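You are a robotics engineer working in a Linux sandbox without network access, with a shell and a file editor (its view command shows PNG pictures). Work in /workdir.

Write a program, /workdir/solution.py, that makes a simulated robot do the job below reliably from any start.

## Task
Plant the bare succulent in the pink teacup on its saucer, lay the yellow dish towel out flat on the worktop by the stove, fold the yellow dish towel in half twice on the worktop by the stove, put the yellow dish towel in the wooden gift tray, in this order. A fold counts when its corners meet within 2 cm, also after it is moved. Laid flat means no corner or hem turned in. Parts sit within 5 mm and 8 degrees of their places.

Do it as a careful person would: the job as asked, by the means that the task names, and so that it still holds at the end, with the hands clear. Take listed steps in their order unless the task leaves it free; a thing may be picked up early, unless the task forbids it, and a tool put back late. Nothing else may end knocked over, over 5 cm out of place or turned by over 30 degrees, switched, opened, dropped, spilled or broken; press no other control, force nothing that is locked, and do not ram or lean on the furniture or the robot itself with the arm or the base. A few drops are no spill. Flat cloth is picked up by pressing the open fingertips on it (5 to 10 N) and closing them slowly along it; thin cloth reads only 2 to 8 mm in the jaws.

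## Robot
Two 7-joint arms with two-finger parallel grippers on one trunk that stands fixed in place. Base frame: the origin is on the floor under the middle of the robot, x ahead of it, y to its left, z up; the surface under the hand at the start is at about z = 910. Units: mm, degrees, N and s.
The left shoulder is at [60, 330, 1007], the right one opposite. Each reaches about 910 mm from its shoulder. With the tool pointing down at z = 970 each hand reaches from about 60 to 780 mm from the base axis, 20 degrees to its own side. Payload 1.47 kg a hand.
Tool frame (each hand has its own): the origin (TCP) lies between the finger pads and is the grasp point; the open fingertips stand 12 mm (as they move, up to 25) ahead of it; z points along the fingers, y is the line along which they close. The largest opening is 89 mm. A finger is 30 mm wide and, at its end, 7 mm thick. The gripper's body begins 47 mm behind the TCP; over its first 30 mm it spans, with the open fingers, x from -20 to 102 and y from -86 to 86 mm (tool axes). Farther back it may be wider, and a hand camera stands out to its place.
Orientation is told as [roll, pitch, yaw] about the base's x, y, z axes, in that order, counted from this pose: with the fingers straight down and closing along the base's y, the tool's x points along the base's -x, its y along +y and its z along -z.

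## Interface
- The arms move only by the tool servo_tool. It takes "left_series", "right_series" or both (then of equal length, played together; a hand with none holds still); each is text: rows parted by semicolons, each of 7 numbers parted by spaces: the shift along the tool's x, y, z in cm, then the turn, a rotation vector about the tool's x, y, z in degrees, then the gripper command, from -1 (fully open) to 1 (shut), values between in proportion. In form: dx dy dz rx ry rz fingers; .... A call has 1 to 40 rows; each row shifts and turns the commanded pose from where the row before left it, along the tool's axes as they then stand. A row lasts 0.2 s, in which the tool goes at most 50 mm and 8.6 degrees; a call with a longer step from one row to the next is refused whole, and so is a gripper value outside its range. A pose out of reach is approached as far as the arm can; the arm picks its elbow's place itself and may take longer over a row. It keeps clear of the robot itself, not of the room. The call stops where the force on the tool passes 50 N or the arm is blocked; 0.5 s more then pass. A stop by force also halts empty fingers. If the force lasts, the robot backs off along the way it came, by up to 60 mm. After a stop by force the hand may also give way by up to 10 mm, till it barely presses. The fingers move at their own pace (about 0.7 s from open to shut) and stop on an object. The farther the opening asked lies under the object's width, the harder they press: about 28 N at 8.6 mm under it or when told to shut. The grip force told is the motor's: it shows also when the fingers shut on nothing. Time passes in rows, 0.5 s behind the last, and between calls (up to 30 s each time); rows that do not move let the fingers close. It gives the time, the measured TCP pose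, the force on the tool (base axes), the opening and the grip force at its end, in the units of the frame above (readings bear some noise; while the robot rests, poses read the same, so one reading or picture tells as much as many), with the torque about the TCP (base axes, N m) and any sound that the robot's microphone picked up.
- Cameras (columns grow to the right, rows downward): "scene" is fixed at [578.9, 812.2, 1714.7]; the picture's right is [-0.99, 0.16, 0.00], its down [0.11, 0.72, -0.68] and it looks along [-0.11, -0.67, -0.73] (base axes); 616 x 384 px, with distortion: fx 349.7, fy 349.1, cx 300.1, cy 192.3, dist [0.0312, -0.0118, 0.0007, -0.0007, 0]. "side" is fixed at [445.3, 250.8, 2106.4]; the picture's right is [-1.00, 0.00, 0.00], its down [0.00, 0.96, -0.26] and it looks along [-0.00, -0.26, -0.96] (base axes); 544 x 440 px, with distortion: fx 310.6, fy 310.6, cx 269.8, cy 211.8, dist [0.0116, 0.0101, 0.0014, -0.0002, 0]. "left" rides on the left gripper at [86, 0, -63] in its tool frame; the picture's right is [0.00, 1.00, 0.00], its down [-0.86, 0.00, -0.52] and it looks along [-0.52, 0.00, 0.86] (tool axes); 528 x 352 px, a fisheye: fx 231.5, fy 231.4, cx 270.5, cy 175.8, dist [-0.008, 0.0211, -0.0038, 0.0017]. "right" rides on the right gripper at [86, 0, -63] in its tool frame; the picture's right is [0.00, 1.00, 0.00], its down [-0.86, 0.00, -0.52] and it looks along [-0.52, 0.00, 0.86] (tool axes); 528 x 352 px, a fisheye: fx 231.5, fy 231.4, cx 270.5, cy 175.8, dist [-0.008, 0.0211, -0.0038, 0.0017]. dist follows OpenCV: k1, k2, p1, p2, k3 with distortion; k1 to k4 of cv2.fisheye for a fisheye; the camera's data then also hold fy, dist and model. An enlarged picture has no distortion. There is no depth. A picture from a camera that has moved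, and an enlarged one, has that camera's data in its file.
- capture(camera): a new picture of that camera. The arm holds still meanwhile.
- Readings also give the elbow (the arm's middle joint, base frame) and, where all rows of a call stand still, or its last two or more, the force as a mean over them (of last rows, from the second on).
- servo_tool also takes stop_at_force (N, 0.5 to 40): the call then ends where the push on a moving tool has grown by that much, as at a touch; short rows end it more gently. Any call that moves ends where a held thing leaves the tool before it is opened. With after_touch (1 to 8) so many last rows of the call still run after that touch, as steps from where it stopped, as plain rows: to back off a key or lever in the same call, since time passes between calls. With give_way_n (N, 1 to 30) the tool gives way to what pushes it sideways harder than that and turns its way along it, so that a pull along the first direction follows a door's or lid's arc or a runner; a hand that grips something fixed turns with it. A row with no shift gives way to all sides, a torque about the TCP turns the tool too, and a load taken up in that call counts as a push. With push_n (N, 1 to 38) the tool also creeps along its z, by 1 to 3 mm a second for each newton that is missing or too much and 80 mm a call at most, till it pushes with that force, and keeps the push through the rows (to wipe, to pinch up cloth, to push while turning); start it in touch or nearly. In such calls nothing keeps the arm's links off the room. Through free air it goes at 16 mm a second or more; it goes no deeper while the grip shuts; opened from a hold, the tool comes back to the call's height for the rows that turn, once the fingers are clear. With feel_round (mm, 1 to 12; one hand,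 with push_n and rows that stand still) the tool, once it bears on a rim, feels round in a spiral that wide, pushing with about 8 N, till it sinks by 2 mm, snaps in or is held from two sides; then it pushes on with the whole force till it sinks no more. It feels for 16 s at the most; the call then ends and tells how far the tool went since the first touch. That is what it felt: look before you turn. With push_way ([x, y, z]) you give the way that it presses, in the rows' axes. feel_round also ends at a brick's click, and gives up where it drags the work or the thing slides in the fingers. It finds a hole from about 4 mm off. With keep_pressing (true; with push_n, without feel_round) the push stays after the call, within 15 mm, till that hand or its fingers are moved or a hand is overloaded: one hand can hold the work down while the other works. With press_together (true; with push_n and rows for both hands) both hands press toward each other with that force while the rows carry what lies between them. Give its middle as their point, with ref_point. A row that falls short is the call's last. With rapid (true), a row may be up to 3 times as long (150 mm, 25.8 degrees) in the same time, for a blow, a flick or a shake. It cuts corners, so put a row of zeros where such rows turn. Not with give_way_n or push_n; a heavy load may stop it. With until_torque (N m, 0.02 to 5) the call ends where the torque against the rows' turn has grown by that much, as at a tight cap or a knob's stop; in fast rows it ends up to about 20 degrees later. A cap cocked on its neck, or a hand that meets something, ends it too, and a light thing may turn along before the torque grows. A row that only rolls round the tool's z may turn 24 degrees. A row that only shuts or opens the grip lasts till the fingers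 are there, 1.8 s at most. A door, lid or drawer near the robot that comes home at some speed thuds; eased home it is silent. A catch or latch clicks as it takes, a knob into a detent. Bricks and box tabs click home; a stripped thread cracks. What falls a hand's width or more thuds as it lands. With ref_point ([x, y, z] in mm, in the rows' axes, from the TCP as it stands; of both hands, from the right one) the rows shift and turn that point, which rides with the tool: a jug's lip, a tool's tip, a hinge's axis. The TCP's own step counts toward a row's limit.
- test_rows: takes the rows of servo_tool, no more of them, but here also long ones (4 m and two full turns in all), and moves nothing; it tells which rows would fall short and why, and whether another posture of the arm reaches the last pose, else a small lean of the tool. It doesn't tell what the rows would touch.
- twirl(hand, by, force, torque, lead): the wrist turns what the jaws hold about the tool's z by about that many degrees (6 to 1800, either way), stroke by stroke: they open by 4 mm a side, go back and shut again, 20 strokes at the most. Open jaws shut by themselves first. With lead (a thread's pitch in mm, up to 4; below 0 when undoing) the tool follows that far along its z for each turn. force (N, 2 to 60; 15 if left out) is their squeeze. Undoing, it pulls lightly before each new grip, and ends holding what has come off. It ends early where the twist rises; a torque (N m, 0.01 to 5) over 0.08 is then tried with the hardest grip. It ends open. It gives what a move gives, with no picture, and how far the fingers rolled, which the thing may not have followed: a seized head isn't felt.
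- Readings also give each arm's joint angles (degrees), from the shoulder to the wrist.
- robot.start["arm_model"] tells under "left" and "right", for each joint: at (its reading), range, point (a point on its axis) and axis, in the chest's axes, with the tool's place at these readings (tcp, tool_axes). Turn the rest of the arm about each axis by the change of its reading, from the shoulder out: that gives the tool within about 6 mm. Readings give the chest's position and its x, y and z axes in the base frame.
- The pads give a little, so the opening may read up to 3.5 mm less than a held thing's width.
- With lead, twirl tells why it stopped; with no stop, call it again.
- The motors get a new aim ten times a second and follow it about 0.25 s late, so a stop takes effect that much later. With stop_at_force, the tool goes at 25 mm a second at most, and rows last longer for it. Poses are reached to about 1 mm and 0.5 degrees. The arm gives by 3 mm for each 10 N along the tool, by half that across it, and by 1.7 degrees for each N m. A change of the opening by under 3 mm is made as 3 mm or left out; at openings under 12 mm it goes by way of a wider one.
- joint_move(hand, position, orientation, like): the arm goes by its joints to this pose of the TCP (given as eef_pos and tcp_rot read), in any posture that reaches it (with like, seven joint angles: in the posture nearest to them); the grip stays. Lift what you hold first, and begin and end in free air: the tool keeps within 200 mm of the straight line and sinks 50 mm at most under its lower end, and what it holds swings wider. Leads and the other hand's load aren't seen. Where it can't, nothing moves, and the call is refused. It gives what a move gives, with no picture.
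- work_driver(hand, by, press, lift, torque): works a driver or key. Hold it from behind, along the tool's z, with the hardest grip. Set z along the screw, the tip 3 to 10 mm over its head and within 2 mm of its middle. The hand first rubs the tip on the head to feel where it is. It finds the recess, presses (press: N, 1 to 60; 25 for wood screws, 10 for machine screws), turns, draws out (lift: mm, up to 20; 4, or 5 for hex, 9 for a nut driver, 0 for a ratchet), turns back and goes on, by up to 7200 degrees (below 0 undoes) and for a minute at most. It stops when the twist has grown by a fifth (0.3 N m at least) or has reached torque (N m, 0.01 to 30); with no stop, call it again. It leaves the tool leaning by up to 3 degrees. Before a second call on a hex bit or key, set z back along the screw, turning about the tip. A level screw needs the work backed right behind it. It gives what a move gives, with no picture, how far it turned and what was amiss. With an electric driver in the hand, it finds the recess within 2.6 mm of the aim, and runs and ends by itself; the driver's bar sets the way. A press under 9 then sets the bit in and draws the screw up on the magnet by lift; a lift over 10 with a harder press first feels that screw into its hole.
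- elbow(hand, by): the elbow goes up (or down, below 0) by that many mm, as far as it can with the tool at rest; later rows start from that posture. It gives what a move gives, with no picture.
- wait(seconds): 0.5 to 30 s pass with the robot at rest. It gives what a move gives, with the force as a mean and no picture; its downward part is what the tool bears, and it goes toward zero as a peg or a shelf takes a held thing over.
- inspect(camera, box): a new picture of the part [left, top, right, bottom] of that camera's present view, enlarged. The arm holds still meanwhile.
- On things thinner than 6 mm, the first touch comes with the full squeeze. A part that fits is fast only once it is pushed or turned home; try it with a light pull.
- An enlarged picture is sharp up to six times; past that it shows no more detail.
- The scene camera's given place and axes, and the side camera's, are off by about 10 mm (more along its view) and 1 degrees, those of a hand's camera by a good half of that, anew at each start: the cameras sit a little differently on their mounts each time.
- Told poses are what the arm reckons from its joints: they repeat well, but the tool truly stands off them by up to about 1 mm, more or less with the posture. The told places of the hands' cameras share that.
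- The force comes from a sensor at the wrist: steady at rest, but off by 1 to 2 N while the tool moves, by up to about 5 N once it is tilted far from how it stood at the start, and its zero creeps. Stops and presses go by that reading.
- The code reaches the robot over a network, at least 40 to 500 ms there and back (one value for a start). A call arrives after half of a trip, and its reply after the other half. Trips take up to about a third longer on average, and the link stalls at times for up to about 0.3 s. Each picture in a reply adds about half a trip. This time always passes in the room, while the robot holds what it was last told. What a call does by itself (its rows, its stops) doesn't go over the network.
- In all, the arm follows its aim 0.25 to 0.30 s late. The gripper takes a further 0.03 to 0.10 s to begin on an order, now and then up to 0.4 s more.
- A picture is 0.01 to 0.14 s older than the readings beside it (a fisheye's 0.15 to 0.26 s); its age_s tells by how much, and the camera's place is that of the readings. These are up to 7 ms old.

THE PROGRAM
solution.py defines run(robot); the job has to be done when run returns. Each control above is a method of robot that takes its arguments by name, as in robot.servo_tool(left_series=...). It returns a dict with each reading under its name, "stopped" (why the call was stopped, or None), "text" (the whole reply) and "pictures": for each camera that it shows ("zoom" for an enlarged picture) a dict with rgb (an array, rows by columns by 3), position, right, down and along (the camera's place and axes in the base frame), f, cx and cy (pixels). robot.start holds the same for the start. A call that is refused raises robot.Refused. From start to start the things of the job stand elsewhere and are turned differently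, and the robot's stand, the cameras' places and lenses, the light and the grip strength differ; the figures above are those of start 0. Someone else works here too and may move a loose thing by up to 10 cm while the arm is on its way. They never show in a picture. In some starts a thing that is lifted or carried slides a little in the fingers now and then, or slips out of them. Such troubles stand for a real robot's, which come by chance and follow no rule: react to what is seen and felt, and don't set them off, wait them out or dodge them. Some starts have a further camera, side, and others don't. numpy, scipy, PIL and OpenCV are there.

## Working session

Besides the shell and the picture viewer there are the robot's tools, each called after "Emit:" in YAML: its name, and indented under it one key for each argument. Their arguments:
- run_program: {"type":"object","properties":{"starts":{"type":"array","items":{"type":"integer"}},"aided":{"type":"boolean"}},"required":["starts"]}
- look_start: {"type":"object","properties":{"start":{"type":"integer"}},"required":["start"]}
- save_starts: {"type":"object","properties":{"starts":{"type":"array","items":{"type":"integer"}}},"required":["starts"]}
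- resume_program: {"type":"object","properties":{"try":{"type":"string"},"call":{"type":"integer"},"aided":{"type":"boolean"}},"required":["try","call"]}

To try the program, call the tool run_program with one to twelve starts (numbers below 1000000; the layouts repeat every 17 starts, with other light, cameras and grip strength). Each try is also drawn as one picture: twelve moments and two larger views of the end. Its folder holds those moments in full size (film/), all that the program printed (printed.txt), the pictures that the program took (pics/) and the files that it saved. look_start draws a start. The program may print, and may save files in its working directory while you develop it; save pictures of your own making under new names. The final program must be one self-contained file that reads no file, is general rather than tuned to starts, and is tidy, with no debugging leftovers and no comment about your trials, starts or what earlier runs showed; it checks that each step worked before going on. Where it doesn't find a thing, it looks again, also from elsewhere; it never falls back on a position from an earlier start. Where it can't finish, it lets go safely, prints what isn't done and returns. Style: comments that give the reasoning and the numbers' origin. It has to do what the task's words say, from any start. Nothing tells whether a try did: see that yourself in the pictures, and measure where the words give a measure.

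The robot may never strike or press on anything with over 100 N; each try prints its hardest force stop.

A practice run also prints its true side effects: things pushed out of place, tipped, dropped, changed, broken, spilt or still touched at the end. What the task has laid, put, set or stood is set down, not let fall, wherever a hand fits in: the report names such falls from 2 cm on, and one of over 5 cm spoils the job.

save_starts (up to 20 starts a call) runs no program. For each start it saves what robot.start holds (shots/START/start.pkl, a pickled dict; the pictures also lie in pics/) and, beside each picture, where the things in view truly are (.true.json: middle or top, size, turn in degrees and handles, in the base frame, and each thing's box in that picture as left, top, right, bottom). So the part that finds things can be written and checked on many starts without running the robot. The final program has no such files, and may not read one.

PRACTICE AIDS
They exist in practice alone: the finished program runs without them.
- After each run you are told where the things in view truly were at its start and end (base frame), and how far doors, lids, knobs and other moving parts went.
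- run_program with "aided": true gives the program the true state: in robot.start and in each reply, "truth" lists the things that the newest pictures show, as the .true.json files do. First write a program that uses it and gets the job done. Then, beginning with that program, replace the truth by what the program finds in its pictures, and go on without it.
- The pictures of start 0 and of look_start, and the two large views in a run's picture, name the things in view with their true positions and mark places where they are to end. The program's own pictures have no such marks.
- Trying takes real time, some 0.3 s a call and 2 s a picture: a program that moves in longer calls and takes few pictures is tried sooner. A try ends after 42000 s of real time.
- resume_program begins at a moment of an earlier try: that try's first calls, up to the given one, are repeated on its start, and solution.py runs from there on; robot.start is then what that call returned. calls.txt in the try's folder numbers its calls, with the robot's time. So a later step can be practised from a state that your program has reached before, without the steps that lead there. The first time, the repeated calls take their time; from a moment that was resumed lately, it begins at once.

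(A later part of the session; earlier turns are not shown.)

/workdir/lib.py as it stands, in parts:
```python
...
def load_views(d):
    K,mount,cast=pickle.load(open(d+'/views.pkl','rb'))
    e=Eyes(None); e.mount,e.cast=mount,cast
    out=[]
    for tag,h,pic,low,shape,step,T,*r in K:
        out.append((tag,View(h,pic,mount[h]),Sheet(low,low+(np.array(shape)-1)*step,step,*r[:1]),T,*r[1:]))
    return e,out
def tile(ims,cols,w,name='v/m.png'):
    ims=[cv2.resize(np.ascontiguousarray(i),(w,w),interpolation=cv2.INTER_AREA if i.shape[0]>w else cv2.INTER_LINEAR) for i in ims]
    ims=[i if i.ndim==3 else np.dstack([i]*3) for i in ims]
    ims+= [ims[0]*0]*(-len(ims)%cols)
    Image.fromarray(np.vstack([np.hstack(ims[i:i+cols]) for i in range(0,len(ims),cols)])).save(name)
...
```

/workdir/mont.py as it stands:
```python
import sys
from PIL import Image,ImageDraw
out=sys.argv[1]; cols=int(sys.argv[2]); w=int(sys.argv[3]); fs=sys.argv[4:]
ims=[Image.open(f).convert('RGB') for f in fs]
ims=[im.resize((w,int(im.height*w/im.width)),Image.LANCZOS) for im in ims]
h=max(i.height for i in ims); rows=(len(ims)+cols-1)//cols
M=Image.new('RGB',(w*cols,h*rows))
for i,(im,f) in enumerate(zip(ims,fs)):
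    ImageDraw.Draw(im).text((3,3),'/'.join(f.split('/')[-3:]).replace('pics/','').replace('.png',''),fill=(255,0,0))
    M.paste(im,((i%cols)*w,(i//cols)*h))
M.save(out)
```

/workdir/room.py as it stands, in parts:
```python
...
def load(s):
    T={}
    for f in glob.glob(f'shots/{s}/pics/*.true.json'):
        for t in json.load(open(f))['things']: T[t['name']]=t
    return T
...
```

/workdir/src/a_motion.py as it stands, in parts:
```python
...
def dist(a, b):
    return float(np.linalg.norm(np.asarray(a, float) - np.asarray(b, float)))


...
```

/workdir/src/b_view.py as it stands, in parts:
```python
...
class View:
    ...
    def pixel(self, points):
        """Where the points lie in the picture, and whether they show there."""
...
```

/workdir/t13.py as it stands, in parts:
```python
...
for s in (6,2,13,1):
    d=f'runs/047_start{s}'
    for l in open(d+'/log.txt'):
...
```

```bash
cd /workdir; cat src/z_hooks.py lib.py src/p1.py src/cal3.py src/e17.py; ls runs | tail -30
```

```text
# ---- development hooks
import time, pickle, sys, traceback, os
from PIL import Image
np.set_printoptions(precision=1, suppress=True, linewidth=200)
TRUTH={}; NCALL=[0]; G={}; KEEP=[]; LOGF=open('log.txt','w'); T0=time.time(); BRIEF=[]
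def log(*a):
    print(f"#{NCALL[0]} t{G['a'].now['clock']:.0f}",*a,file=LOGF,flush=True)
def brief(s): BRIEF.append(s); log('>>',s)
_call=Arms.call
def _dcall(self,name,**k):
    r=_call(self,name,**k); NCALL[0]+=1
    for th in r.get('truth',[]) or []: TRUTH[th['name']]=th
    st=r.get('stopped')
    if st and ('stop_at_force' not in k or 'left the tool' in st): log('STOP',sys._getframe(2).f_code.co_name,st[:150])
    snd=[l for l in r['text'].split('\n') if 'sound' in l.lower() or 'thud' in l.lower()]
    if snd: log('SOUND',snd[0][:100])
    return r
Arms.call=_dcall
_ainit=Arms.__init__
def _dinit(self,robot):
    _ainit(self,robot); G['a']=self
    for th in robot.start.get('truth',[]) or []: TRUTH[th['name']]=th
Arms.__init__=_dinit
_move=Arms.move
def _dmove(self,goals,*r,**k):
    ok=_move(self,goals,*r,**k)
    if not ok and not self.now['stopped']:
        g={h:(v[-1] if isinstance(v,list) else v) for h,v in goals.items()}
        log('SHORT',[f.name for f in traceback.extract_stack()[-6:-1]],{h:(v.p,round(v.yaw),v.lean,'at',self.place(h),round(self.aim[h].yaw),self.now[h+'_joint angles']) for h,v in g.items()}); BRIEF.append('short!')
    return ok
Arms.move=_dmove
_einit=Eyes.__init__
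def _deinit(self,arms): _einit(self,arms); G['e']=self
Eyes.__init__=_deinit
def corners():
    t=TRUTH.get('yellow dish towel'); return None if t is None else np.array(t['own_corners'])
def towel_truth():
    C=corners()
    if C is None: return ''
    t=TRUTH['yellow dish towel']
    return 'T '+' '.join(','.join(str(int(v)) for v in c-[0,0,910]) for c in C)+f" open {t['lies_open']} top {int(t['top_z']-910)} d "+' '.join(str(int(dist(C[i],C[j]))) for i,j in((0,1),(1,2),(2,3),(3,0),(0,2),(1,3)))
_cinit=Cloth.__init__
def _dcloth(self,eyes,view,sheet,level=TABLE+2):
    _cinit(self,eyes,view,sheet,level)
    f=sys._getframe(1)
    while f.f_code.co_name in('look','overview','measure','<genexpr>','<listcomp>','near_corners','w'): f=f.f_back
    tag=f.f_code.co_name.replace('take_','')+('U' if sheet.upright else '')
    rgb,_=view.lay_out(sheet,level); im=np.ascontiguousarray(rgb.copy()); im[~self.seen]//=3
    px=lambda p: tuple(int(round(v)) for v in ((np.array(p[:2])-sheet.low)/sheet.step)[::-1])
    for p in self.ring[::3]: cv2.circle(im,px(p),0,(255,0,0),-1)
    for t in self.tips():
        for h in t.hems: cv2.line(im,px(t.xy),px(t.xy+25*way(h)),(0,0,255),1)
    if corners() is not None:
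        for i,p in enumerate(corners()):
            if sheet.upright: p=[p[0],p[2]]
            cv2.circle(im,px(p),4,(0,255,255),1); cv2.putText(im,str(i),px(np.array(p[:2])+[0,8]),0,.5,(0,255,255))
    Image.fromarray(np.rot90(im) if sheet.upright else im).save(f'c{NCALL[0]:04d}_{tag}.jpg',quality=88)
    KEEP.append((f'{NCALL[0]}{tag}',view.hand,view.picture,sheet.low,sheet.shape,sheet.step,dict(TRUTH),sheet.upright,level))
Cloth.__init__=_dcloth
def hook(cls,name,after):
    f=getattr(cls,name)
    def w(self,*r,**k):
        v=f(self,*r,**k); s=after(self,v,*r)
        if s: log(name,s)
        return v
    setattr(cls,name,w)
NAMES={'saucer':'small pink saucer','teacup':'pink teacup','succulent':'bare succulent','gift tray':'tray'}
def true_xy(name):
    t=TRUTH.get(NAMES.get(name))
    if t is None: return None
    c=np.array((t.get('centre') or t.get('top'))[:2])
    return c-9*way(t['yaw']) if name=='teacup' else c
hook(Thing,'spot',lambda s,v,*r:f"{s.name} {s.score:.2f} {s.xy} "+(f"err {s.xy-true_xy(s.name)}" if v and true_xy(s.name) is not None else str(v)))
hook(Planter,'choose_grip',lambda s,v,th,goal,*r:f"{th.name} {v} to {goal}")
hook(Arms,'touch',lambda s,v,h,*r:f"{s.place(h)} {v} {s.force(h)}" if sys._getframe(2).f_code.co_name in('bring','let_go') else '')
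_bring=Planter.bring
def bring(self,th,*r):
    log('grip',self.arms.opening('right'),self.arms.now['right_grip_force'],self.arms.aim['right'].width); return _bring(self,th,*r)
Planter.bring=bring
hook(Planter,'cup_seated',lambda s,v:f"{v} {s.cup.xy-s.saucer.xy} {s.cup.foot}")
def _planted(s,v):
    if v: brief('planted'+(' %.1f %.1f tilt %d %d'%(dist(true_xy('teacup'),true_xy('saucer')),dist(true_xy('teacup'),true_xy('succulent')),TRUTH['pink teacup']['tilt'],TRUTH['bare succulent']['tilt']) if TRUTH else ''))
    return f"{v} {s.plant.xy-s.saucer.xy}"
hook(Planter,'planted',_planted)
hook(Unfolder,'pinch',lambda s,v,h,p:f"{h} {p.xy} y{s.arms.aim[h].yaw:.0f} w{p.width:.0f}>{s.arms.opening(h)} {v}")
hook(Unfolder,'take_tip',lambda s,v,*r:f"angle {v.angle:.0f}" if v else 'none')
hook(Unfolder,'trail',lambda s,v,*r:f"{v[0]} length {v[1]:.0f} "+towel_truth())
hook(Unfolder,'tauten',lambda s,v,*r:brief(f"s{v:.0f}"))
hook(Cloth,'weave',lambda s,v,xy,r:f"{np.array(xy)} {v:.0f}")
hook(Folder,'measure',lambda s,v,*r:f"{v.sides} flaw {v.flaw:.1f} area {s.cloth.area/LONG/SHORT:.2f} "+towel_truth())
hook(Folder,'is_flat',lambda s,v:brief(f"{'FLAT' if v else 'no'}:{s.patch.flaw:.0f}"+(f"/{TRUTH['yellow dish towel']['lies_open']}" if TRUTH else '')) if s.cloth.area>.6*LONG*SHORT else '')
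hook(Folder,'near_corners',lambda s,v,*r:f"{v.ravel()} "+towel_truth())
def _hem(s,v):
    if TRUTH: s.arms.call('capture',camera='left')
    return f"depth {v} span {s.span:.0f} w {[s.arms.opening(h) for h in HANDS]} F {[s.arms.force(h) for h in HANDS]} "+towel_truth()
hook(Folder,'take_hem',_hem)
def gaps():
    C=corners()
    if C is None: return ''
    return '/'.join(str(int(dist(C[i],C[j]))) for i,j in((1,2),(3,0),(0,1),(2,3),(0,2),(1,3)) if dist(C[i],C[j])<120)
hook(Folder,'fold',lambda s,v,L:brief(f"fold[{gaps()}]"))
hook(Folder,'turn',lambda s,v,L:gaps())
_ginit=Again.__init__
def _dagain(self,*r):
    _ginit(self,*r); brief('AGAIN('+sys._getframe(2).f_code.co_name+':'+str(r[0])[:45]+')')
Again.__init__=_dagain
def wrapped(main):
    def run(robot):
        try: main(robot)
        except Exception: traceback.print_exc(file=sys.stdout)
        if 'e' in G: pickle.dump((KEEP,G['e'].mount,G['e'].cast),open('views.pkl','wb'))
        print(' '.join(BRIEF),f"end[{gaps()}] t{G['a'].now['clock']:.0f} rt{time.time()-T0:.0f}")
    return run
run=wrapped(run)
def resumed(robot,cal):
    a=Arms(robot); e=Eyes(a); e.mount,e.cast=cal; return a,e,Folder(a,e)
import glob,pickle,time
import numpy as np
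from PIL import Image
DEBUG=True
for _f in sorted(glob.glob('/workdir/src/[a-j]_*.py')): exec(compile(open(_f).read(),_f,'exec'))
np.set_printoptions(precision=2, suppress=True, linewidth=200)
def load_views(d):
    K,mount,cast=pickle.load(open(d+'/views.pkl','rb'))
    e=Eyes(None); e.mount,e.cast=mount,cast
    out=[]
    for tag,h,pic,low,shape,step,T,*r in K:
        out.append((tag,View(h,pic,mount[h]),Sheet(low,low+(np.array(shape)-1)*step,step,*r[:1]),T,*r[1:]))
    return e,out
def tile(ims,cols,w,name='v/m.png'):
    ims=[cv2.resize(np.ascontiguousarray(i),(w,w),interpolation=cv2.INTER_AREA if i.shape[0]>w else cv2.INTER_LINEAR) for i in ims]
    ims=[i if i.ndim==3 else np.dstack([i]*3) for i in ims]
    ims+= [ims[0]*0]*(-len(ims)%cols)
    Image.fromarray(np.vstack([np.hstack(ims[i:i+cols]) for i in range(0,len(ims),cols)])).save(name)
def draw(c,view,tag='',T=None,marks=()):
    rgb,_=view.lay_out(c.sheet, c.level); im=np.ascontiguousarray(rgb.copy()); im[~c.seen]//=3
    f=lambda p: tuple(int(round(v)) for v in ((np.array(p[:2])-c.sheet.low)/c.sheet.step)[::-1])
    k=max(1,im.shape[0]//300)
    if len(c.ring): cv2.polylines(im,[np.array([f(p) for p in c.ring])],True,(255,0,0),k)
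    for t in c.tips():
        for h in t.hems: cv2.line(im,f(t.xy),f(t.xy+25*way(h)),(0,0,255),k+1)
    if T and 'yellow dish towel' in T:
        for p in T['yellow dish towel']['own_corners']: cv2.circle(im,f(p),3*k,(0,255,255),k)
    for m in marks: cv2.circle(im,f(m),3*k,(255,0,255),-1)
    cv2.putText(im,tag,(3,14*k),0,.45*k,(0,255,0),k)
    return im
import json,os
def load_pic(f):
    p=json.load(open(f[:-3]+'json')); p['rgb']=np.array(Image.open(f).convert('RGB')); return p
class FakeArms:
    def __init__(s,pics): s.pics=pics
    def move(s,*a,**k): return True
    def call(s,name,**k):
        if name=='capture': return {'pictures':{k['camera']:s.pics[k['camera']].pop(0)}}
def load_survey(d):
    c=d+'/svy.pkl'
    pics={h:[load_pic(f) for f in sorted(glob.glob(f'{d}/pics/*_{h}.png'))[1:4]] for h in HANDS}
    if os.path.exists(c):
        e=Eyes(None); e.mount,e.cast=pickle.load(open(c,'rb'))
        V=[View(h,pics[h][i],e.mount[h]) for i in range(3) for h in HANDS]
    else:
        e=Eyes(FakeArms(pics)); V=e.survey(); pickle.dump((e.mount,e.cast),open(c,'wb'))
    n=int(d.split('start')[1])%17
    T={}
    for f in glob.glob(f'shots/{n}/pics/*.true.json')+glob.glob(f'shots/{n}/*.true.json'):
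        j=json.load(open(f))
        for t in (j if isinstance(j,list) else j['things']): T[t['name']]=t
    return e,V,T
def main(robot):
    arms=Arms(robot); eyes=Eyes(arms); views=eyes.survey(); arms.travel({"left": parked("left")})
    Planter(arms,eyes,views).run()
run=wrapped(main)
CAL=({'left': np.array([-2.09, -4.084, -5.76, -0.039, 0.127, -0.545]), 'right': np.array([0.214, 1.408, 1.404, -0.565, -0.712, 0.562])},{'left': np.array([0.113, 0.0, -0.131]), 'right': np.array([0.134, 0.0, -0.158])})
def side_look(h, xy, frm, d=170, z=70):
    # a low view of a place from the heading frm
    eye=at(np.array(xy)+d*way(frm),TABLE+z+90)
    P=Pose(eye,frm+180)
    for _ in range(12): P.lean+=np.degrees(unit(at(xy,TABLE)-eye)-P.axes@SIGHT)[:2]
    P.p=eye-P.axes@CAMERA; P.yaw=wrist_yaw(h,P.p,P.yaw)
    a.travel({h:P}); return eyes.close_up(h,at(xy,TABLE+10),110)
def gather(poses, up=19):
    a.travel({h:p.but(width=88).shifted(-tips_ahead(88)*p.axes[:,2]+25*UP) for h,p in poses.items()})
    for h in poses: a.touch(h,35)
    S={h:a.aim[h] for h in poses}
    f=lambda h,w,d:S[h].but(width=w).shifted(-S[h].axes[:,2]*(tips_ahead(w)-tips_ahead(88))-UP*d)
    steps=[(w,6) for w in np.r_[88,np.linspace(88,30,15),30]]+[(30,-3),(36,-3),(36,-up),(24,-up),(12,-up),(0,-up)]
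    a.move({h:[f(h,*s) for s in steps] for h in poses})
    for h in poses: tw.held[h]=0
    print('  GATHER',[(h,a.opening(h)) for h in poses]); cap('scene'); towel_truth()
def laydown(half,end_mid,span,yaws,apart=10,lean=45):
    d=way(180)
    def st(c,z,l=0): return {h:Pose(at(c+SIDE[h]*span/2*way(90),TABLE+z),yaws[h],-l*d-SIDE[h]*way(90)*apart,0) for h in HANDS}
    start=end_mid-d*(half+60)
    tw.through(st(start,half+45),speed=150); cap('scene'); towel_truth('top')
    tw.through(st(start+d*40,half+5,lean*.2),st(end_mid-d*50,55,lean),st(end_mid,30,lean),speed=120); cap('scene'); towel_truth('down'); print('#',NCALL[0])
    tw.release(*HANDS,width=26)
    a.move({h:a.aim[h].shifted(at(d*40,30)) for h in HANDS},speed=100)
    a.move({h:a.aim[h].shifted(at(d*0,100)) for h in HANDS})
    a.travel({h:parked(h) for h in HANDS})
def fold1():
    cap('scene'); C=towel_truth()[:,:2]
    E={'left':(C[0]+C[3])/2+[5,6],'right':(C[1]+C[2])/2+[5,0]}; u=unit(E['left']-E['right'])
    gather({h:Pose(at(E[h]-SIDE[h]*16*u,TABLE),wrist_yaw(h,E[h],heading(-SIDE[h]*u))) for h in HANDS}); zoom('left'); zoom('right')
    span=dist(a.aim['left'].p,a.aim['right'].p)
    tw.through({h:a.aim[h].shifted(UP*225) for h in HANDS},speed=150)
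    laydown(225,np.array([320.,30]),span,INWARD,0)
def fold2():
    c=tw.look('left',(420,tw.middle),250,350,180); C=towel_truth()[:,:2]
    m=C.mean(0); v=unit(C[0]+C[3]-C[1]-C[2]); n=np.array([v[1],-v[0]]); M=c.sheet.xy[c.mask]-m; s=M[abs(M@v)<30]@n
    a.travel({'left':parked('left')})
    H=m+n*((C-m).dot(n).min()-15); Cc=m+n*(s.min()+15)
    gather({'left':Pose(at(H,TABLE),heading(n))})
    L=a.aim['left']; a.move({'left':L.but(lean=25*way(255),p=L.p-at(10*way(255),0))})
    gather({'right':Pose(at(Cc+3*n,TABLE),heading(n)+180,10*n)}); zoom('right')
    S={h:a.aim[h] for h in HANDS}; span=dist(S['left'].p[:2]+10*way(255),S['right'].p[:2])-2; mid=(H+Cc)/2; h0=heading(n)
    def st(z,s):
        hd=h0+s*(90-h0); c=mid+s*(np.array([540,30])-mid)
        ln={'right':way(hd)*10,'left':25*way(255)*(1-s)-way(90)*10*s}
        return {h:S[h].but(p=at(c+SIDE[h]*span/2*way(hd),TABLE+z),lean=ln[h],yaw=S[h].yaw+hd-h0) for h in HANDS}
    tw.through(st(120,0),*[st(203,s) for s in np.linspace(0,1,7)],speed=150)
    laydown(158,np.array([360.,30]),span,{h:a.aim[h].yaw for h in HANDS})
    print('#',NCALL[0]); c=tw.look('left',(420,tw.middle),200,280,180); C=towel_truth()[:,:2]
033_start3
034_start3
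035_start3
036_start3
037_start3
038_start3
039_start3
040_start4
041_start3
042_start3
043_start13
044_start0
044_start1
044_start10
044_start11
044_start6
044_start9
045_start3
046_start12
046_start15
046_start2
046_start4
046_start5
046_start6
046_start8
046_start9
047_start1
047_start13
047_start2
047_start6
```

```bash
cd /workdir; for d in runs/046_* runs/044_* runs/047_*; do echo $d $(stat -c %y $d/printed.txt | cut -c1-19) $(tail -c 200 $d/printed.txt | tr '\n' ' ' | tail -c 120); done; ls runs/047_start6 | head -20; ls runs/047_start6/pics | wc -l
```

```text
runs/046_start12 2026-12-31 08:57:59 planted 1.8 0.9 tilt 0 0 end[99/115] t116 rt328
runs/046_start15 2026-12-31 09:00:08 planted 1.1 0.5 tilt 0 0 end[99/107/52] t153 rt454
runs/046_start2 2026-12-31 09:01:44 planted 1.3 2.4 tilt 0 0 end[81/98/59] t189 rt548
runs/046_start4 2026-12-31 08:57:44 planted 2.3 0.7 tilt 0 0 end[72/100/84] t87 rt278
runs/046_start5 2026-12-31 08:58:09 planted 1.8 1.4 tilt 0 0 end[70/92/84] t104 rt333
runs/046_start6 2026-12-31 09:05:05 ch) short! AGAIN(bring:a pose was out of reach) short! AGAIN(bring:a pose was out of reach) end[103/119/108] t232 rt722
runs/046_start8 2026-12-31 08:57:13 planted 1.1 2.5 tilt 0 0 end[69/109/68] t104 rt282
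runs/046_start9 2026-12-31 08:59:12 AGAIN(bring:what the hand carried slipped out) planted 1.9 2.3 tilt 0 0 end[54/102/59] t130 rt396
runs/044_start0 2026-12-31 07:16:05 RESULT [([560.0, -355.0, 919.0], -49.0, 0), ([566.0, -362.0, 941.0], -49.0, 0), ([559.0, -357.0, 962.0], -72.0, 0)]
runs/044_start1 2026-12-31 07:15:51 RESULT [([524.0, -450.0, 919.0], 119.0, 0), ([518.0, -459.0, 941.0], -128.0, 0), ([522.0, -453.0, 962.0], 130.0, 0)]
runs/044_start10 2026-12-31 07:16:11 RESULT [([550.0, -299.0, 919.0], -127.0, 0), ([550.0, -309.0, 941.0], -94.0, 0), ([552.0, -301.0, 962.0], -108.0, 0)]
runs/044_start11 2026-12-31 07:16:09 8 RESULT [([530.0, -286.0, 919.0], 15.0, 0), ([537.0, -291.0, 941.0], -39.0, 0), ([532.0, -285.0, 962.0], -18.0, 0)]
runs/044_start6 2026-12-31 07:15:24 945.0], -141.0, 0)] succulent #38 score 0.60 err [-1. 1.] hand [ 767.3 -420.2 1062.6] AGAIN a finger met something
runs/044_start9 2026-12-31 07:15:05 , 945.0], 149.0, 0)] succulent #38 score 0.64 err [-3. 2.] hand [ 692.6 -501.5 1039.4] AGAIN a finger met something
runs/047_start1 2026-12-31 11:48:46 s496 s236 no:23/0.73 AGAIN(through:the towel slipped out) short! s473 s484 s531 s513 s215 no:20/0.87 end[] t1429 rt9562
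runs/047_start13 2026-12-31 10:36:26 ) no:22/0.98 short! AGAIN(take_hem:a pose was out of reach) no:21/0.96 s458 s430 s500 s207 no:21/0.91 end[] t894 rt5219
runs/047_start2 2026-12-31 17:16:55 fold:a corner could not be pinched) s383 s512 s519 AGAIN(unfold:a corner could not be pinched) end[57/88] t4262 rt29247
runs/047_start6 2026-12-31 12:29:44 s478 s529 s530 s184 no:37/0.8 AGAIN(pinch:stopped in row 24 (left hand): the arm was bl) no:38/0.8 end[] t1890 rt12015
c0074_is_flat.jpg
c0077_is_flat.jpg
c0081_tip.jpg
c0091_tip.jpg
c0097_trailU.jpg
c0101_trail.jpg
c0110_is_flat.jpg
c0113_is_flat.jpg
c0117_tip.jpg
c0123_trailU.jpg
c0127_trail.jpg
c0130_tip.jpg
c0141_short_edge.jpg
c0144_tip.jpg
c0158_is_flat.jpg
c0161_is_flat.jpg
c0169_near_corner.jpg
c0171_near_corner.jpg
c0184_is_flat.jpg
c0192_near_corner.jpg
610
```

```bash
cd /workdir; grep -n "SHORT\|STOP" runs/047_start6/log.txt | cut -c1-420 | head -50
```

```text
159:#588 t1163 SHORT ['take_tip', 'w', 'pinch', 'w', 'touch'] {'left': (array([253.1, 242.9, 923.9]), 281, array([-0.2,  0.1]), 'at', array([253.3, 242.9, 941.4]), 281, [-77.3, -115.7, 40.0, 153.1, 53.8, 134.4, 47.2])}
163:#597 t1182 SHORT ['take_diagonal', 'w', 'take_tip', 'look', 'travel'] {'right': (array([ 311.7,   16.1, 1026.8]), 90, array([  0. , -15.1]), 'at', array([ 372. ,   62.8, 1153.8]), 90, [15.9, 30.6, 68.5, 59.5, -36.3, 117.3, 160.1])}
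198:#737 t1470 STOP _dmove stopped in row 9 (left hand): the force on the tool passed its limit at 154 N (the readings are from after the stop); the commanded pose is now the me
216:#803 t1608 SHORT ['lay_again', 'w', 'take_hem', 'go', 'travel'] {'left': (array([ 217.7,  137.7, 1065.2]), 270, array([35.,  0.]), 'at', array([ 222.7,  136.8, 1089.6]), 270, [-91.3, 58.3, 175.2, 145.9, -35.6, 89.5, 175.2]), 'right': (array([ 217.7, -137.7, 1065.2]), 90, array([35.,  0.]), 'at', array([ 222.1, -135.6, 1089.5]), 90, [-91.3, 57.9, 175.3, 145.8, -35.5, 89.5, 175.2])}
220:#818 t1632 SHORT ['lay_again', 'w', 'take_hem', 'go', 'travel'] {'left': (array([ 217.7,  134.6, 1065.2]), 270, array([35.,  0.]), 'at', array([ 222.6,  132.3, 1089.7]), 270, [-91.9, 56.6, 175.4, 145.1, -35.1, 89.1, 175.6]), 'right': (array([ 217.7, -134.6, 1065.2]), 90, array([35.,  0.]), 'at', array([ 223.3, -133.2, 1090.1]), 90, [-91.5, 57.3, 175.3, 145.5, -35.6, 89.1, 175.4])}
224:#830 t1654 SHORT ['lay_again', 'w', 'take_hem', 'go', 'travel'] {'left': (array([ 217.7,  134.3, 1065.2]), 270, array([35.,  0.]), 'at', array([ 223.3,  132.3, 1089.9]), 270, [-91.9, 56.6, 175.2, 145.0, -35.0, 89.1, 175.2]), 'right': (array([ 217.7, -134.3, 1065.2]), 90, array([35.,  0.]), 'at', array([ 222.5, -132.6, 1090.3]), 90, [-91.5, 57.0, 175.3, 145.2, -35.3, 89.2, 175.2])}
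254:#940 t1874 STOP _dmove stopped in row 24 (left hand): the arm was blocked (forearm on something outside); the commanded pose is now the measured one
```

```bash
cd /workdir; ls runs/047_start6 | grep -v "^c0"; sed -n 730,740p runs/047_start6/calls.txt | cut -c1-300; sed -n 185,200p runs/047_start6/log.txt | cut -c1-300; sed -n 245,256p runs/047_start6/log.txt | cut -c1-300; cat runs/047_start6/pics/$(ls runs/047_start6/pics | grep json | tail -1) | head -c 900
```

```text
calls.txt
film
film.png
log.txt
pics
printed.txt
solution.py
views.pkl
730 1462.8 s servo_tool
731 1463.0 s capture
732 1463.2 s inspect
733 1464.6 s servo_tool
734 1467.0 s servo_tool
735 1467.1 s capture
736 1467.4 s inspect
737 1470.3 s servo_tool
738 1471.8 s servo_tool
739 1475.1 s servo_tool
740 1476.1 s servo_tool
#682 t1357 pinch right [393.2   3.5] y107 w70>4.0 True
#682 t1357 take_tip angle 85
#684 t1364 >> s408
#692 t1379 trail [403.4  72.8] length 476 T 404,72,9 309,-105,20 408,-273,272 425,-299,68 open 0.27 top 293 d 201 318 206 376 433 231
#699 t1391 pinch left [399.7  41.2] y197 w70>3.2 True
#699 t1391 take_tip angle 97
#701 t1399 >> s495
#709 t1415 trail [328.9 -25.6] length 550 T 415,283,352 360,245,93 336,-3,6 454,166,21 open 0.19 top 353 d 267 263 206 353 455 142
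#716 t1432 pinch right [331.5  15.3] y91 w46>2.8 True
#716 t1432 take_tip angle 40
#718 t1440 >> s536
#720 t1443 >> AGAIN(unfold:two opposite corners were not found)
#732 t1463 measure [ 83.3 412.7 215.  292.5] flaw 49.7 area 0.28 T 410,259,22 437,36,1 447,-167,5 465,-42,3 open 0.29 top 62 d 225 203 126 306 427 82
#737 t1470 STOP _dmove stopped in row 9 (left hand): the force on the tool passed its limit at 154 N (the readings are from after the stop); the commanded pose is now the me
#737 t1470 >> AGAIN(pinch:stopped in row 9 (left hand): the force on th)
#743 t1479 measure [ 89.1 412.8 211.7 294.7] flaw 48.8 area 0.28 T 410,259,22 437,36,1 447,-167,5 465,-42,3 open 0.29 top 62 d 225 203 126 306 427 82
#910 t1812 >> s530
#915 t1819 weave [390.  37.] -44
#915 t1819 weave [423.3 132.5] -39
#915 t1819 weave [400.9 -53.1] 28
#922 t1834 pinch right [441.7 143.3] y235 w70>13.5 True
#922 t1834 take_tip angle 88
#925 t1842 >> s184
#935 t1862 measure [452.3 234.2 461.2 312. ] flaw 36.9 area 0.82 T 291,171,4 288,-64,1 710,-140,1 688,38,20 open 0.8 top 32 d 235 428 180 418 521 413
#935 t1862 >> no:37/0.8
#940 t1874 STOP _dmove stopped in row 24 (left hand): the arm was blocked (forearm on something outside); the commanded pose is now the measured one
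#940 t1874 >> AGAIN(pinch:stopped in row 24 (left hand): the arm was bl)
#946 t1884 measure [452.9 233.4 461.9 313. ] flaw 37.6 area 0.82 T 291,171,4 288,-64,1 710,-140,1 688,38,20 open 0.8 top 32 d 235 428 180 418 521 413
{"position": [361.6, 117.9, 1369.6], "right": [0.9586, -0.0042, 0.2846], "down": [-0.1353, -0.8866, 0.4423], "along": [0.2505, -0.4626, -0.8505], "f": 231.5, "cx": 270.5, "cy": 175.8, "fy": 231.4, "dist": [-0.008, 0.0211, -0.0038, 0.0017], "model": "fisheye", "age_s": 0.209}
```

```bash
cd /workdir; python3 -c "
import pickle
s=pickle.load(open('shots/0/start.pkl','rb'))
import json
m=s['arm_model']
for h in m:
    print(h, {k:v for k,v in m[h].items() if k!='joints'} if isinstance(m[h],dict) else '')
    for j in m[h].get('joints',[]): print(j)
print(s['text'][:1500])
"; ls *.py; head -30 room.py
```

```text
left {'at': [47.96, -14.43, -11.87, 88.69, -3.05, 105.45, -144.38], 'range': [[-175.0, 175.0], [-116.0, 118.0], [-175.0, 175.0], [-3.0, 181.0], [-175.0, 175.0], [-95.0, 178.0], [-175.0, 175.0]], 'point': [[60.0, 330.0, 0.0], [60.0, 330.0, 0.0], [11.1, 384.2, 283.8], [52.4, 354.5, 296.6], [306.4, 177.4, 462.2], [306.4, 177.4, 462.2], [368.1, 133.2, 365.2]], 'axis': [[0.0, 0.0, -1.0], [0.7427, 0.6696, 0.0], [0.1669, -0.1851, -0.9684], [0.5935, 0.8032, -0.0513], [-0.7834, 0.5618, -0.2659], [0.5828, 0.8126, 0.0001], [0.0004, -0.0004, 1.0]], 'slides': [False, False, False, False, False, False, False], 'tcp': [368.1, 133.2, 215.4], 'tool_axes': [[-1.0, 0.0004, 0.0004], [0.0004, 1.0, 0.0004], [-0.0004, 0.0004, -1.0]]}
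right {'at': [-34.11, -6.33, -11.2, 78.79, -1.24, 107.4, 134.47], 'range': [[-175.0, 175.0], [-116.0, 118.0], [-175.0, 175.0], [-3.0, 181.0], [-175.0, 175.0], [-95.0, 178.0], [-175.0, 175.0]], 'point': [[60.0, -330.0, 0.0], [60.0, -330.0, 0.0], [33.3, -311.9, 291.2], [69.9, -349.0, 296.9], [281.0, -567.3, 473.3], [281.0, -567.3, 473.3], [334.2, -621.6, 376.4]], 'axis': [[0.0, 0.0, 1.0], [0.5608, 0.828, 0.0], [-0.0913, 0.0618, 0.9939], [0.71, 0.7039, 0.0214], [0.6672, -0.6821, 0.2993], [0.7147, 0.6994, 0.0008], [0.0007, 0.0004, -1.0]], 'slides': [False, False, False, False, False, False, False], 'tcp': [334.3, -621.5, 226.6], 'tool_axes': [[-1.0, 0.0015, -0.0007], [0.0015, 1.0, 0.0004], [0.0007, 0.0004, -1.0]]}
clock: 0.0
left_eef_pos: [368.2, 133.3, 1222.4]
left_tcp_rot: [0.0, 0.0, 0.0]
left_wrist_force: [0.0, 0.0, 0.0]
left_ft_torque: [0.0, 0.0, 0.0]
left_gripper_width: 88.8
left_grip_force: 0.1
left_joint angles: [48.0, -14.4, -11.9, 88.7, -3.1, 105.5, -144.4]
left_elbow: [53.1, 354.9, 1304.2]
right_eef_pos: [334.1, -621.6, 1233.7]
right_tcp_rot: [0.0, 0.0, -0.1]
right_wrist_force: [0.0, 0.0, 0.0]
right_ft_torque: [0.0, 0.0, 0.0]
right_gripper_width: 88.8
right_grip_force: 0.1
right_joint angles: [-34.1, -6.3, -11.2, 78.8, -1.2, 107.4, 134.5]
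right_elbow: [70.1, -348.9, 1304.0]
chest position: [-0.0, -0.0, 1006.8]
chest axes: [[1.0, -0.0002, 0.0], [0.0002, 1.0, 0.0], [0.0, 0.0, 1.0]]
lay.py
lib.py
mc.py
mont.py
room.py
solution.py
summ.py
t1.py
t10.py
t11.py
t12.py
t13.py
t2.py
t3.py
t4.py
t5.py
t6.py
t7.py
t8.py
t9.py
import json,glob,numpy as np
def load(s):
    T={}
    for f in glob.glob(f'shots/{s}/pics/*.true.json'):
        for t in json.load(open(f))['things']: T[t['name']]=t
    return T
def rect(c,yaw,a,b,n=30):
    u=np.array([np.cos(np.radians(yaw)),np.sin(np.radians(yaw))]);v=np.array([-u[1],u[0]])
    t=np.linspace(-1,1,n)[:,None]
    return np.vstack([c+u*a*t+v*b,c+u*a*t-v*b,c+v*b*t+u*a,c+v*b*t-u*a])
if __name__=='__main__':
  for s in range(17):
    T=load(s); tr=T['tray']; P=rect(np.array(tr['top'][:2]),tr['yaw'],125,160)
    sc=np.array(T['small pink saucer']['centre'][:2])
    out=[]
    for angs in ([0],range(-30,31,5),range(60,121,5)):
        best=(-999,)
        for ang in angs:
            u=np.array([np.cos(np.radians(ang)),np.sin(np.radians(ang))]);v=np.array([-u[1],u[0]])
            for x in range(360,620,10):
                ext=abs(u[0])*240+abs(v[0])*160
                if x-ext<210 or x+ext>790: continue
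                for y in range(-200,300,5):
                    c=np.array([x,y])
                    def sd(Q):
                        d=np.abs(np.c_[(Q-c)@u,(Q-c)@v])-[240,160]
                        return (np.linalg.norm(np.maximum(d,0),axis=1)+np.minimum(d.max(1),0)).min()
                    m=min(sd(P),sd(sc[None])-57)
                    if m>best[0]+.1: best=(round(m),x,y,ang)
        out.append(best)
```

```bash
cd /workdir; for s in 6 2; do grep -n "FLAT" -A14 runs/047_start$s/log.txt | cut -c1-260 | head -40; echo; done; python3 mont.py v/m.png 3 400 runs/047_start6/c0736_tip.jpg runs/047_start6/c0732*.jpg runs/047_start6/c0939*.jpg
```

```text
60:#200 t387 >> FLAT:8/1.0
61-#210 t402 near_corners [ 171.2  158.5  173.  -151.1] T 632,-149,1 622,164,1 175,156,-8 190,-139,28 open 0.99 top 28 d 313 447 297 442 549 528
62-#216 t412 take_hem depth [23.4 21.4] span 267 w [2.0, 2.8] F [array([ 0. , -1.5, -0.2]), array([ 0.4,  2. , -0.6])] T 614,-151,1 610,162,1 186,156,90 199,-138,72 open 0.95 top 90 d 313 433 294 421 534 513
63-#222 t422 near_corners [ 266.7  166.7  255.  -144.7] T 256,-145,1 268,170,1 523,150,212 524,-138,190 open 0.62 top 212 d 315 331 288 328 450 442
64-#229 t437 measure [242.7 320.1 243.9 318.8] flaw 5.8 area 0.55 T 222,-144,1 232,170,1 261,166,5 272,-128,19 open 0.55 top 19 d 314 29 294 55 312 301
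65-#229 t437 >> fold[29/55]
66-#237 t454 measure [318.5 246.1 319.5 242.9] flaw 10.7 area 0.55 T 556,-131,1 243,-110,1 249,-81,5 542,-79,19 open 0.54 top 19 d 313 29 293 56 311 301
67-#237 t454 turn 29/56
68-#247 t468 near_corners [ 170.   120.5  188.  -119.5] T 488,-119,1 175,-119,-7 177,-90,-1 470,-69,19 open 0.54 top 19 d 313 29 294 56 312 300
69-#247 t468 >> AGAIN(w:the hem does not stick out far enough)
70-#251 t475 spot gift tray 0.71 [597.9 327.4] err [-1.1 -2.6]
71-#258 t482 measure [317.3 244.5 320.6 242.2] flaw 21.4 area 0.55 T 488,-119,1 175,-119,-7 177,-90,-1 470,-69,19 open 0.54 top 19 d 313 29 294 56 312 300
72-#266 t501 pinch left [478.9 107.8] y224 w46>2.5 True
73-#266 t501 take_tip angle 90
74-#272 t514 trail [448.9 -23.9] length 368 T 353,158,1 451,-25,1 432,30,7 414,160,39 open 0.31 top 160 d 207 58 135 71 150 192

202:#732 t1702 >> FLAT:6/1.0
203-#742 t1719 near_corners [ 174.1  157.3  170.  -165.4] T 631,-159,4 628,154,11 176,157,-4 177,-157,-10 open 1.0 top 14 d 313 452 314 454 554 548
204-#748 t1733 take_hem depth [20.3 24.8] span 276 w [2.0, 2.0] F [array([ 0.7, -3.1, -0.9]), array([0.1, 2.1, 0.6])] T 617,-159,4 614,154,11 189,159,86 188,-157,87 open 0.95 top 87 d 313 431 316 436 539 532
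205-#754 t1745 near_corners [ 227.   152.8  235.  -163.8] T 239,-165,2 237,150,8 523,159,205 523,-150,208 open 0.67 top 208 d 315 347 309 351 476 460
206-#761 t1762 measure [228.7 322.6 230.2 321.1] flaw 14.3 area 0.53 T 239,-166,2 230,149,4 227,154,6 237,-159,2 open 0.52 top 9 d 315 6 313 7 320 308
207-#761 t1762 >> fold[6/7]
208-#769 t1782 measure [320.2 230.4 319.3 229.8] flaw 4.2 area 0.52 T 565,-118,2 253,-109,3 248,-112,5 558,-120,2 open 0.51 top 9 d 312 6 310 7 317 305
209-#769 t1782 turn 6/7
210-#779 t1798 near_corners [ 170.   114.6  186.1 -114. ] T 493,-112,2 178,-110,-4 174,-113,-4 486,-113,2 open 0.51 top 8 d 315 5 312 7 319 308
211-#779 t1798 >> AGAIN(w:the hem does not stick out far enough)
212-#783 t1809 spot gift tray 0.59 [493. 493.] err [1. 2.]
213-#790 t1819 measure [318.8 230.2 320.7 230.9] flaw 23.0 area 0.52 T 493,-112,2 178,-110,-4 174,-113,-4 486,-113,2 open 0.51 top 8 d 315 5 312 7 319 308
214-#798 t1837 pinch left [477.2 102.2] y225 w46>2.4 True
215-#798 t1837 take_tip angle 92
216-#804 t1851 trail [429.2 -27.6] length 355 T 355,204,4 418,-11,9 433,13,5 435,138,20 open 0.26 top 153 d 224 28 125 104 206 150
```

View /workdir/v/m.png

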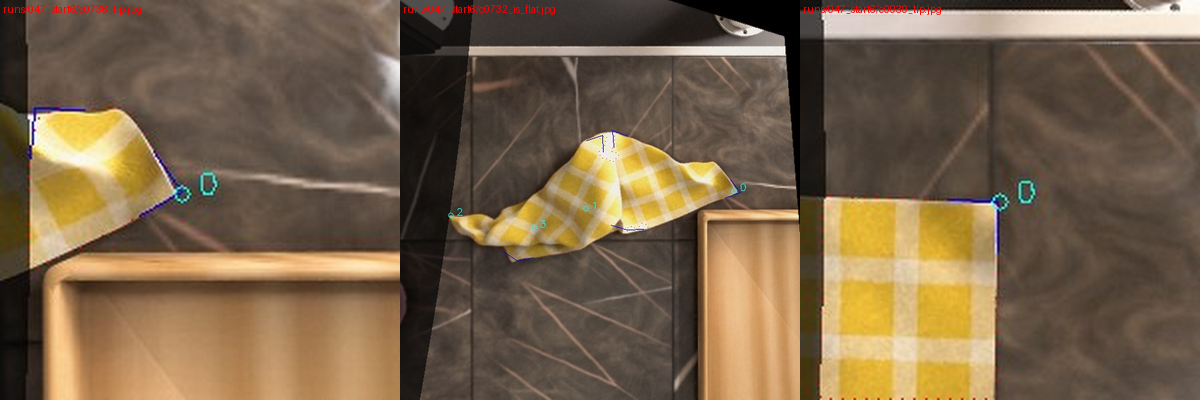

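```bash
cd /workdir; python3 - <<'E'
import pickle,numpy as np
for s in range(17):
    st=pickle.load(open(f'shots/{s}/start.pkl','rb')); p=st['pictures']['scene']
    print(s,np.round(p['position']),np.round(p['along'],2),p['rgb'].shape,round(p['f']),'side' in st['pictures'])
E
ls runs/047_start6/c01[5-9]* runs/047_start6/c02[0-4]*; python3 mont.py v/m.png 3 500 runs/047_start6/c0161_is_flat.jpg runs/047_start6/c0184_is_flat.jpg runs/047_start6/c0200_is_flat.jpg runs/047_start6/c0210_near*.jpg runs/047_start6/c0222_near*.jpg runs/047_start6/c0229*.jpg
```

```text
0 [ 579.  812. 1715.] [-0.11 -0.67 -0.73] (384, 616, 3) 350 True
1 [-115. -410. 1884.] [ 0.63  0.18 -0.75] (384, 616, 3) 520 True
2 [ 579. -834. 1635.] [-0.17  0.81 -0.57] (384, 616, 3) 476 True
3 [ 663.  814. 1647.] [-0.26 -0.71 -0.66] (384, 616, 3) 399 True
4 [ 309. -792. 1642.] [ 0.29  0.74 -0.61] (384, 616, 3) 423 True
5 [ 523.  973. 1625.] [-0.1  -0.76 -0.64] (384, 616, 3) 368 True
6 [ 620.  723. 1801.] [-0.13 -0.63 -0.77] (384, 616, 3) 380 True
7 [ 683. -776. 1792.] [-0.34  0.58 -0.74] (384, 616, 3) 377 True
8 [ 671. -506. 1846.] [-0.25  0.42 -0.87] (384, 616, 3) 320 True
9 [  -3. -557. 1884.] [ 0.5   0.45 -0.74] (384, 616, 3) 507 True
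10 [ 667. -696. 1640.] [-0.28  0.65 -0.71] (384, 616, 3) 365 True
11 [ 516. -736. 1922.] [-0.04  0.68 -0.73] (384, 616, 3) 471 True
12 [ 493.  848. 1678.] [-0.01 -0.71 -0.71] (384, 616, 3) 342 True
13 [ 361. -752. 1848.] [ 0.16  0.66 -0.73] (384, 616, 3) 435 True
14 [ 536. -796. 1807.] [-0.16  0.66 -0.73] (384, 616, 3) 391 True
15 [ 486. 1035. 2057.] [-0.02 -0.64 -0.77] (384, 616, 3) 455 True
16 [ 353. -551. 1969.] [ 0.11  0.59 -0.8 ] (384, 616, 3) 430 True
runs/047_start6/c0158_is_flat.jpg
runs/047_start6/c0161_is_flat.jpg
runs/047_start6/c0169_near_corner.jpg
runs/047_start6/c0171_near_corner.jpg
runs/047_start6/c0184_is_flat.jpg
runs/047_start6/c0192_near_corner.jpg
runs/047_start6/c0194_near_corner.jpg
runs/047_start6/c0200_is_flat.jpg
runs/047_start6/c0208_near_corner.jpg
runs/047_start6/c0210_near_corner.jpg
runs/047_start6/c0220_near_corner.jpg
runs/047_start6/c0222_near_corner.jpg
runs/047_start6/c0229_fold.jpg
runs/047_start6/c0237_turn.jpg
runs/047_start6/c0245_near_corner.jpg
runs/047_start6/c0247_near_corner.jpg
```

View /workdir/v/m.png

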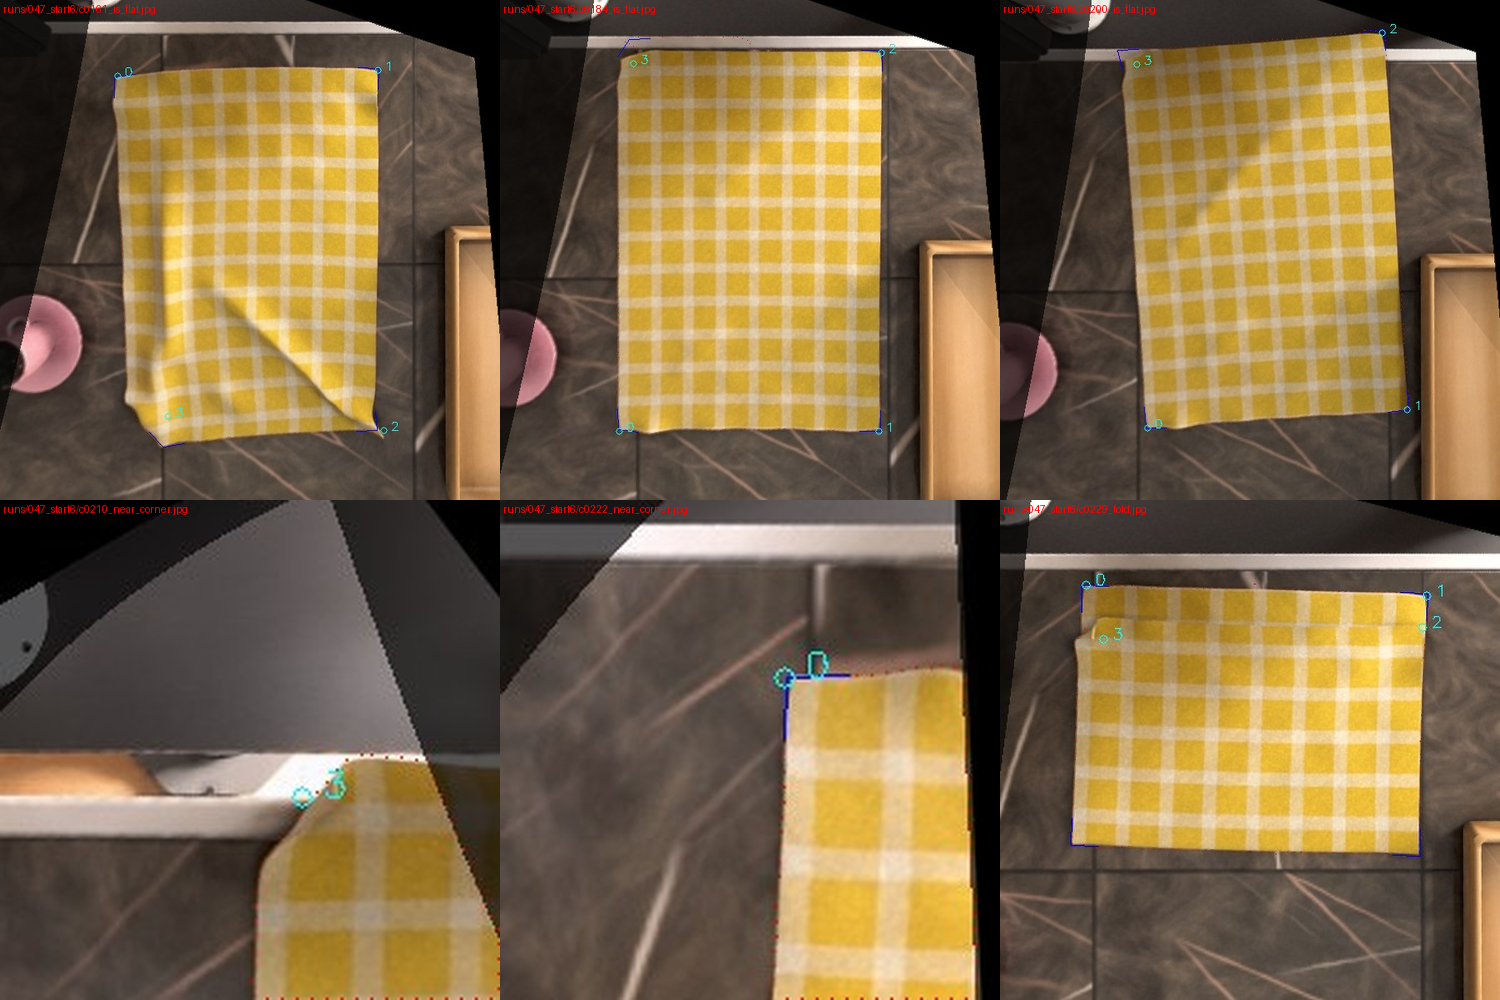

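```bash
cd /workdir; for s in 6 2 13 1; do echo "== $s"; grep " measure " runs/047_start$s/log.txt | awk '{for(i=1;i<=NF;i++) if($i=="open" && $(i+1)>=0.85) print}' | sed 's/measure \[[^]]*\]//; s/ d .*//' | cut -c1-130; done
```

```text
== 6
#161 t316  flaw 30.7 area 0.96 T 259,-190,1 252,123,1 685,130,14 668,-129,1 open 0.95 top 22
#184 t364  flaw 23.5 area 1.04 T 668,-157,1 668,155,1 213,158,1 226,-140,28 open 1.0 top 28
#200 t387  flaw 7.9 area 1.02 T 649,-124,1 627,188,1 174,158,-4 212,-137,28 open 1.0 top 28
#797 t1593  flaw 21.7 area 0.97 T 254,167,1 284,-125,23 704,-146,12 700,152,10 open 0.96 top 23
#812 t1618  flaw 19.2 area 1.00 T 177,160,0 198,-128,20 627,-167,7 627,142,9 open 0.98 top 20
#824 t1640  flaw 19.6 area 0.99 T 177,159,-13 193,-129,21 622,-165,8 621,143,8 open 0.97 top 21
#836 t1662  flaw 16.6 area 0.98 T 168,159,-16 189,-129,20 618,-160,8 614,149,8 open 0.97 top 20
== 2
#709 t1648  flaw 15.8 area 1.04 T 209,-159,3 214,152,7 668,159,1 667,-153,6 open 1.0 top 10
#732 t1702  flaw 5.9 area 1.04 T 685,-158,3 664,153,11 212,132,3 229,-183,1 open 1.0 top 14
== 13
#114 t190  flaw 15.6 area 0.97 T 692,141,1 691,-142,1 256,-180,1 257,137,2 open 0.95 top 18
#129 t214  flaw 18.4 area 1.01 T 636,157,1 629,-150,1 180,-155,-5 182,160,1 open 0.98 top 8
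#141 t235  flaw 16.7 area 0.99 T 632,154,1 624,-152,1 179,-154,-15 182,160,1 open 0.99 top 8
#153 t255  flaw 13.0 area 0.99 T 627,147,1 614,-160,1 173,-155,-19 181,160,0 open 0.96 top 8
#198 t347  flaw 18.1 area 0.99 T 691,131,11 685,-151,1 238,-175,1 241,140,1 open 0.97 top 19
#213 t370  flaw 15.8 area 1.01 T 634,160,6 631,-148,1 179,-154,-7 178,159,-4 open 1.0 top 8
#225 t390  flaw 11.1 area 0.99 T 629,156,7 623,-151,1 178,-153,-16 177,159,-10 open 0.99 top 9
#237 t411  flaw 15.8 area 0.97 T 623,151,7 613,-155,1 176,-152,-27 175,161,-15 open 0.96 top 9
#355 t664  flaw 18.8 area 0.97 T 280,166,1 280,-146,9 709,-146,5 713,136,1 open 0.95 top 16
#370 t689  flaw 25.5 area 1.00 T 181,155,0 180,-157,7 622,-157,10 619,145,1 open 0.97 top 15
#382 t709  flaw 22.0 area 0.99 T 179,158,-8 178,-155,-6 618,-156,10 615,145,1 open 0.98 top 15
#394 t730  flaw 20.9 area 0.98 T 176,156,-12 174,-156,-10 613,-156,9 609,146,1 open 0.96 top 15
#473 t888  flaw 20.9 area 0.93 T 268,171,1 260,-141,7 686,-133,1 678,146,6 open 0.91 top 25
== 1
#156 t279  flaw 20.4 area 0.89 T 687,140,1 669,-140,1 251,-141,1 294,169,1 open 0.87 top 36
#171 t302  flaw 13.8 area 1.00 T 629,176,1 619,-131,1 179,-146,0 181,166,-3 open 0.97 top 11
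#183 t322  flaw 14.2 area 0.99 T 621,175,1 617,-131,1 178,-153,-8 179,158,-12 open 0.97 top 12
#195 t344  flaw 13.0 area 0.98 T 615,175,1 610,-131,1 173,-151,-13 176,159,-18 open 0.96 top 12
#366 t685  flaw 28.2 area 1.04 T 222,190,1 218,-113,17 667,-146,1 666,151,24 open 0.99 top 24
#740 t1423  flaw 19.5 area 0.89 T 274,178,5 276,-123,23 711,-114,5 683,138,13 open 0.87 top 33
```

```bash
cd /workdir; cat > t14.py <<'E'
from lib import *
import sys
out=[]
for s in (6,1,2,13):
    e,V=load_views(f'runs/047_start{s}')
    for tag,v,sh,T,lev in V:
        if 'yellow dish towel' not in T or sh.upright: continue
        t=T['yellow dish towel']
        if t['lies_open']<0.85 or 'is_flat' not in tag and 'near_c' not in tag: continue
        for i,c in enumerate(np.array(t['own_corners'])):
            if c[2]-910>16 and c[2]<960:
                uv,ok=v.pixel(c)
                if not ok: continue
                r=int(v.focal[0]*55/dist(c,v.eye))
                im=np.pad(v.rgb,((r,r),(r,r),(0,0)))[int(uv[1]):int(uv[1])+2*r,int(uv[0]):int(uv[0])+2*r].copy()
                im=cv2.resize(im,(300,300),interpolation=cv2.INTER_CUBIC); cv2.circle(im,(150,150),3,(255,0,0)); cv2.putText(im,f'{s} {tag} c{i} z{c[2]-910:.0f}',(2,14),0,.5,(0,255,0))
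                out.append(im)
    del V
print(len(out)); tile(out[:20],5,300)
E
python3 t14.py
```

```text
12
```

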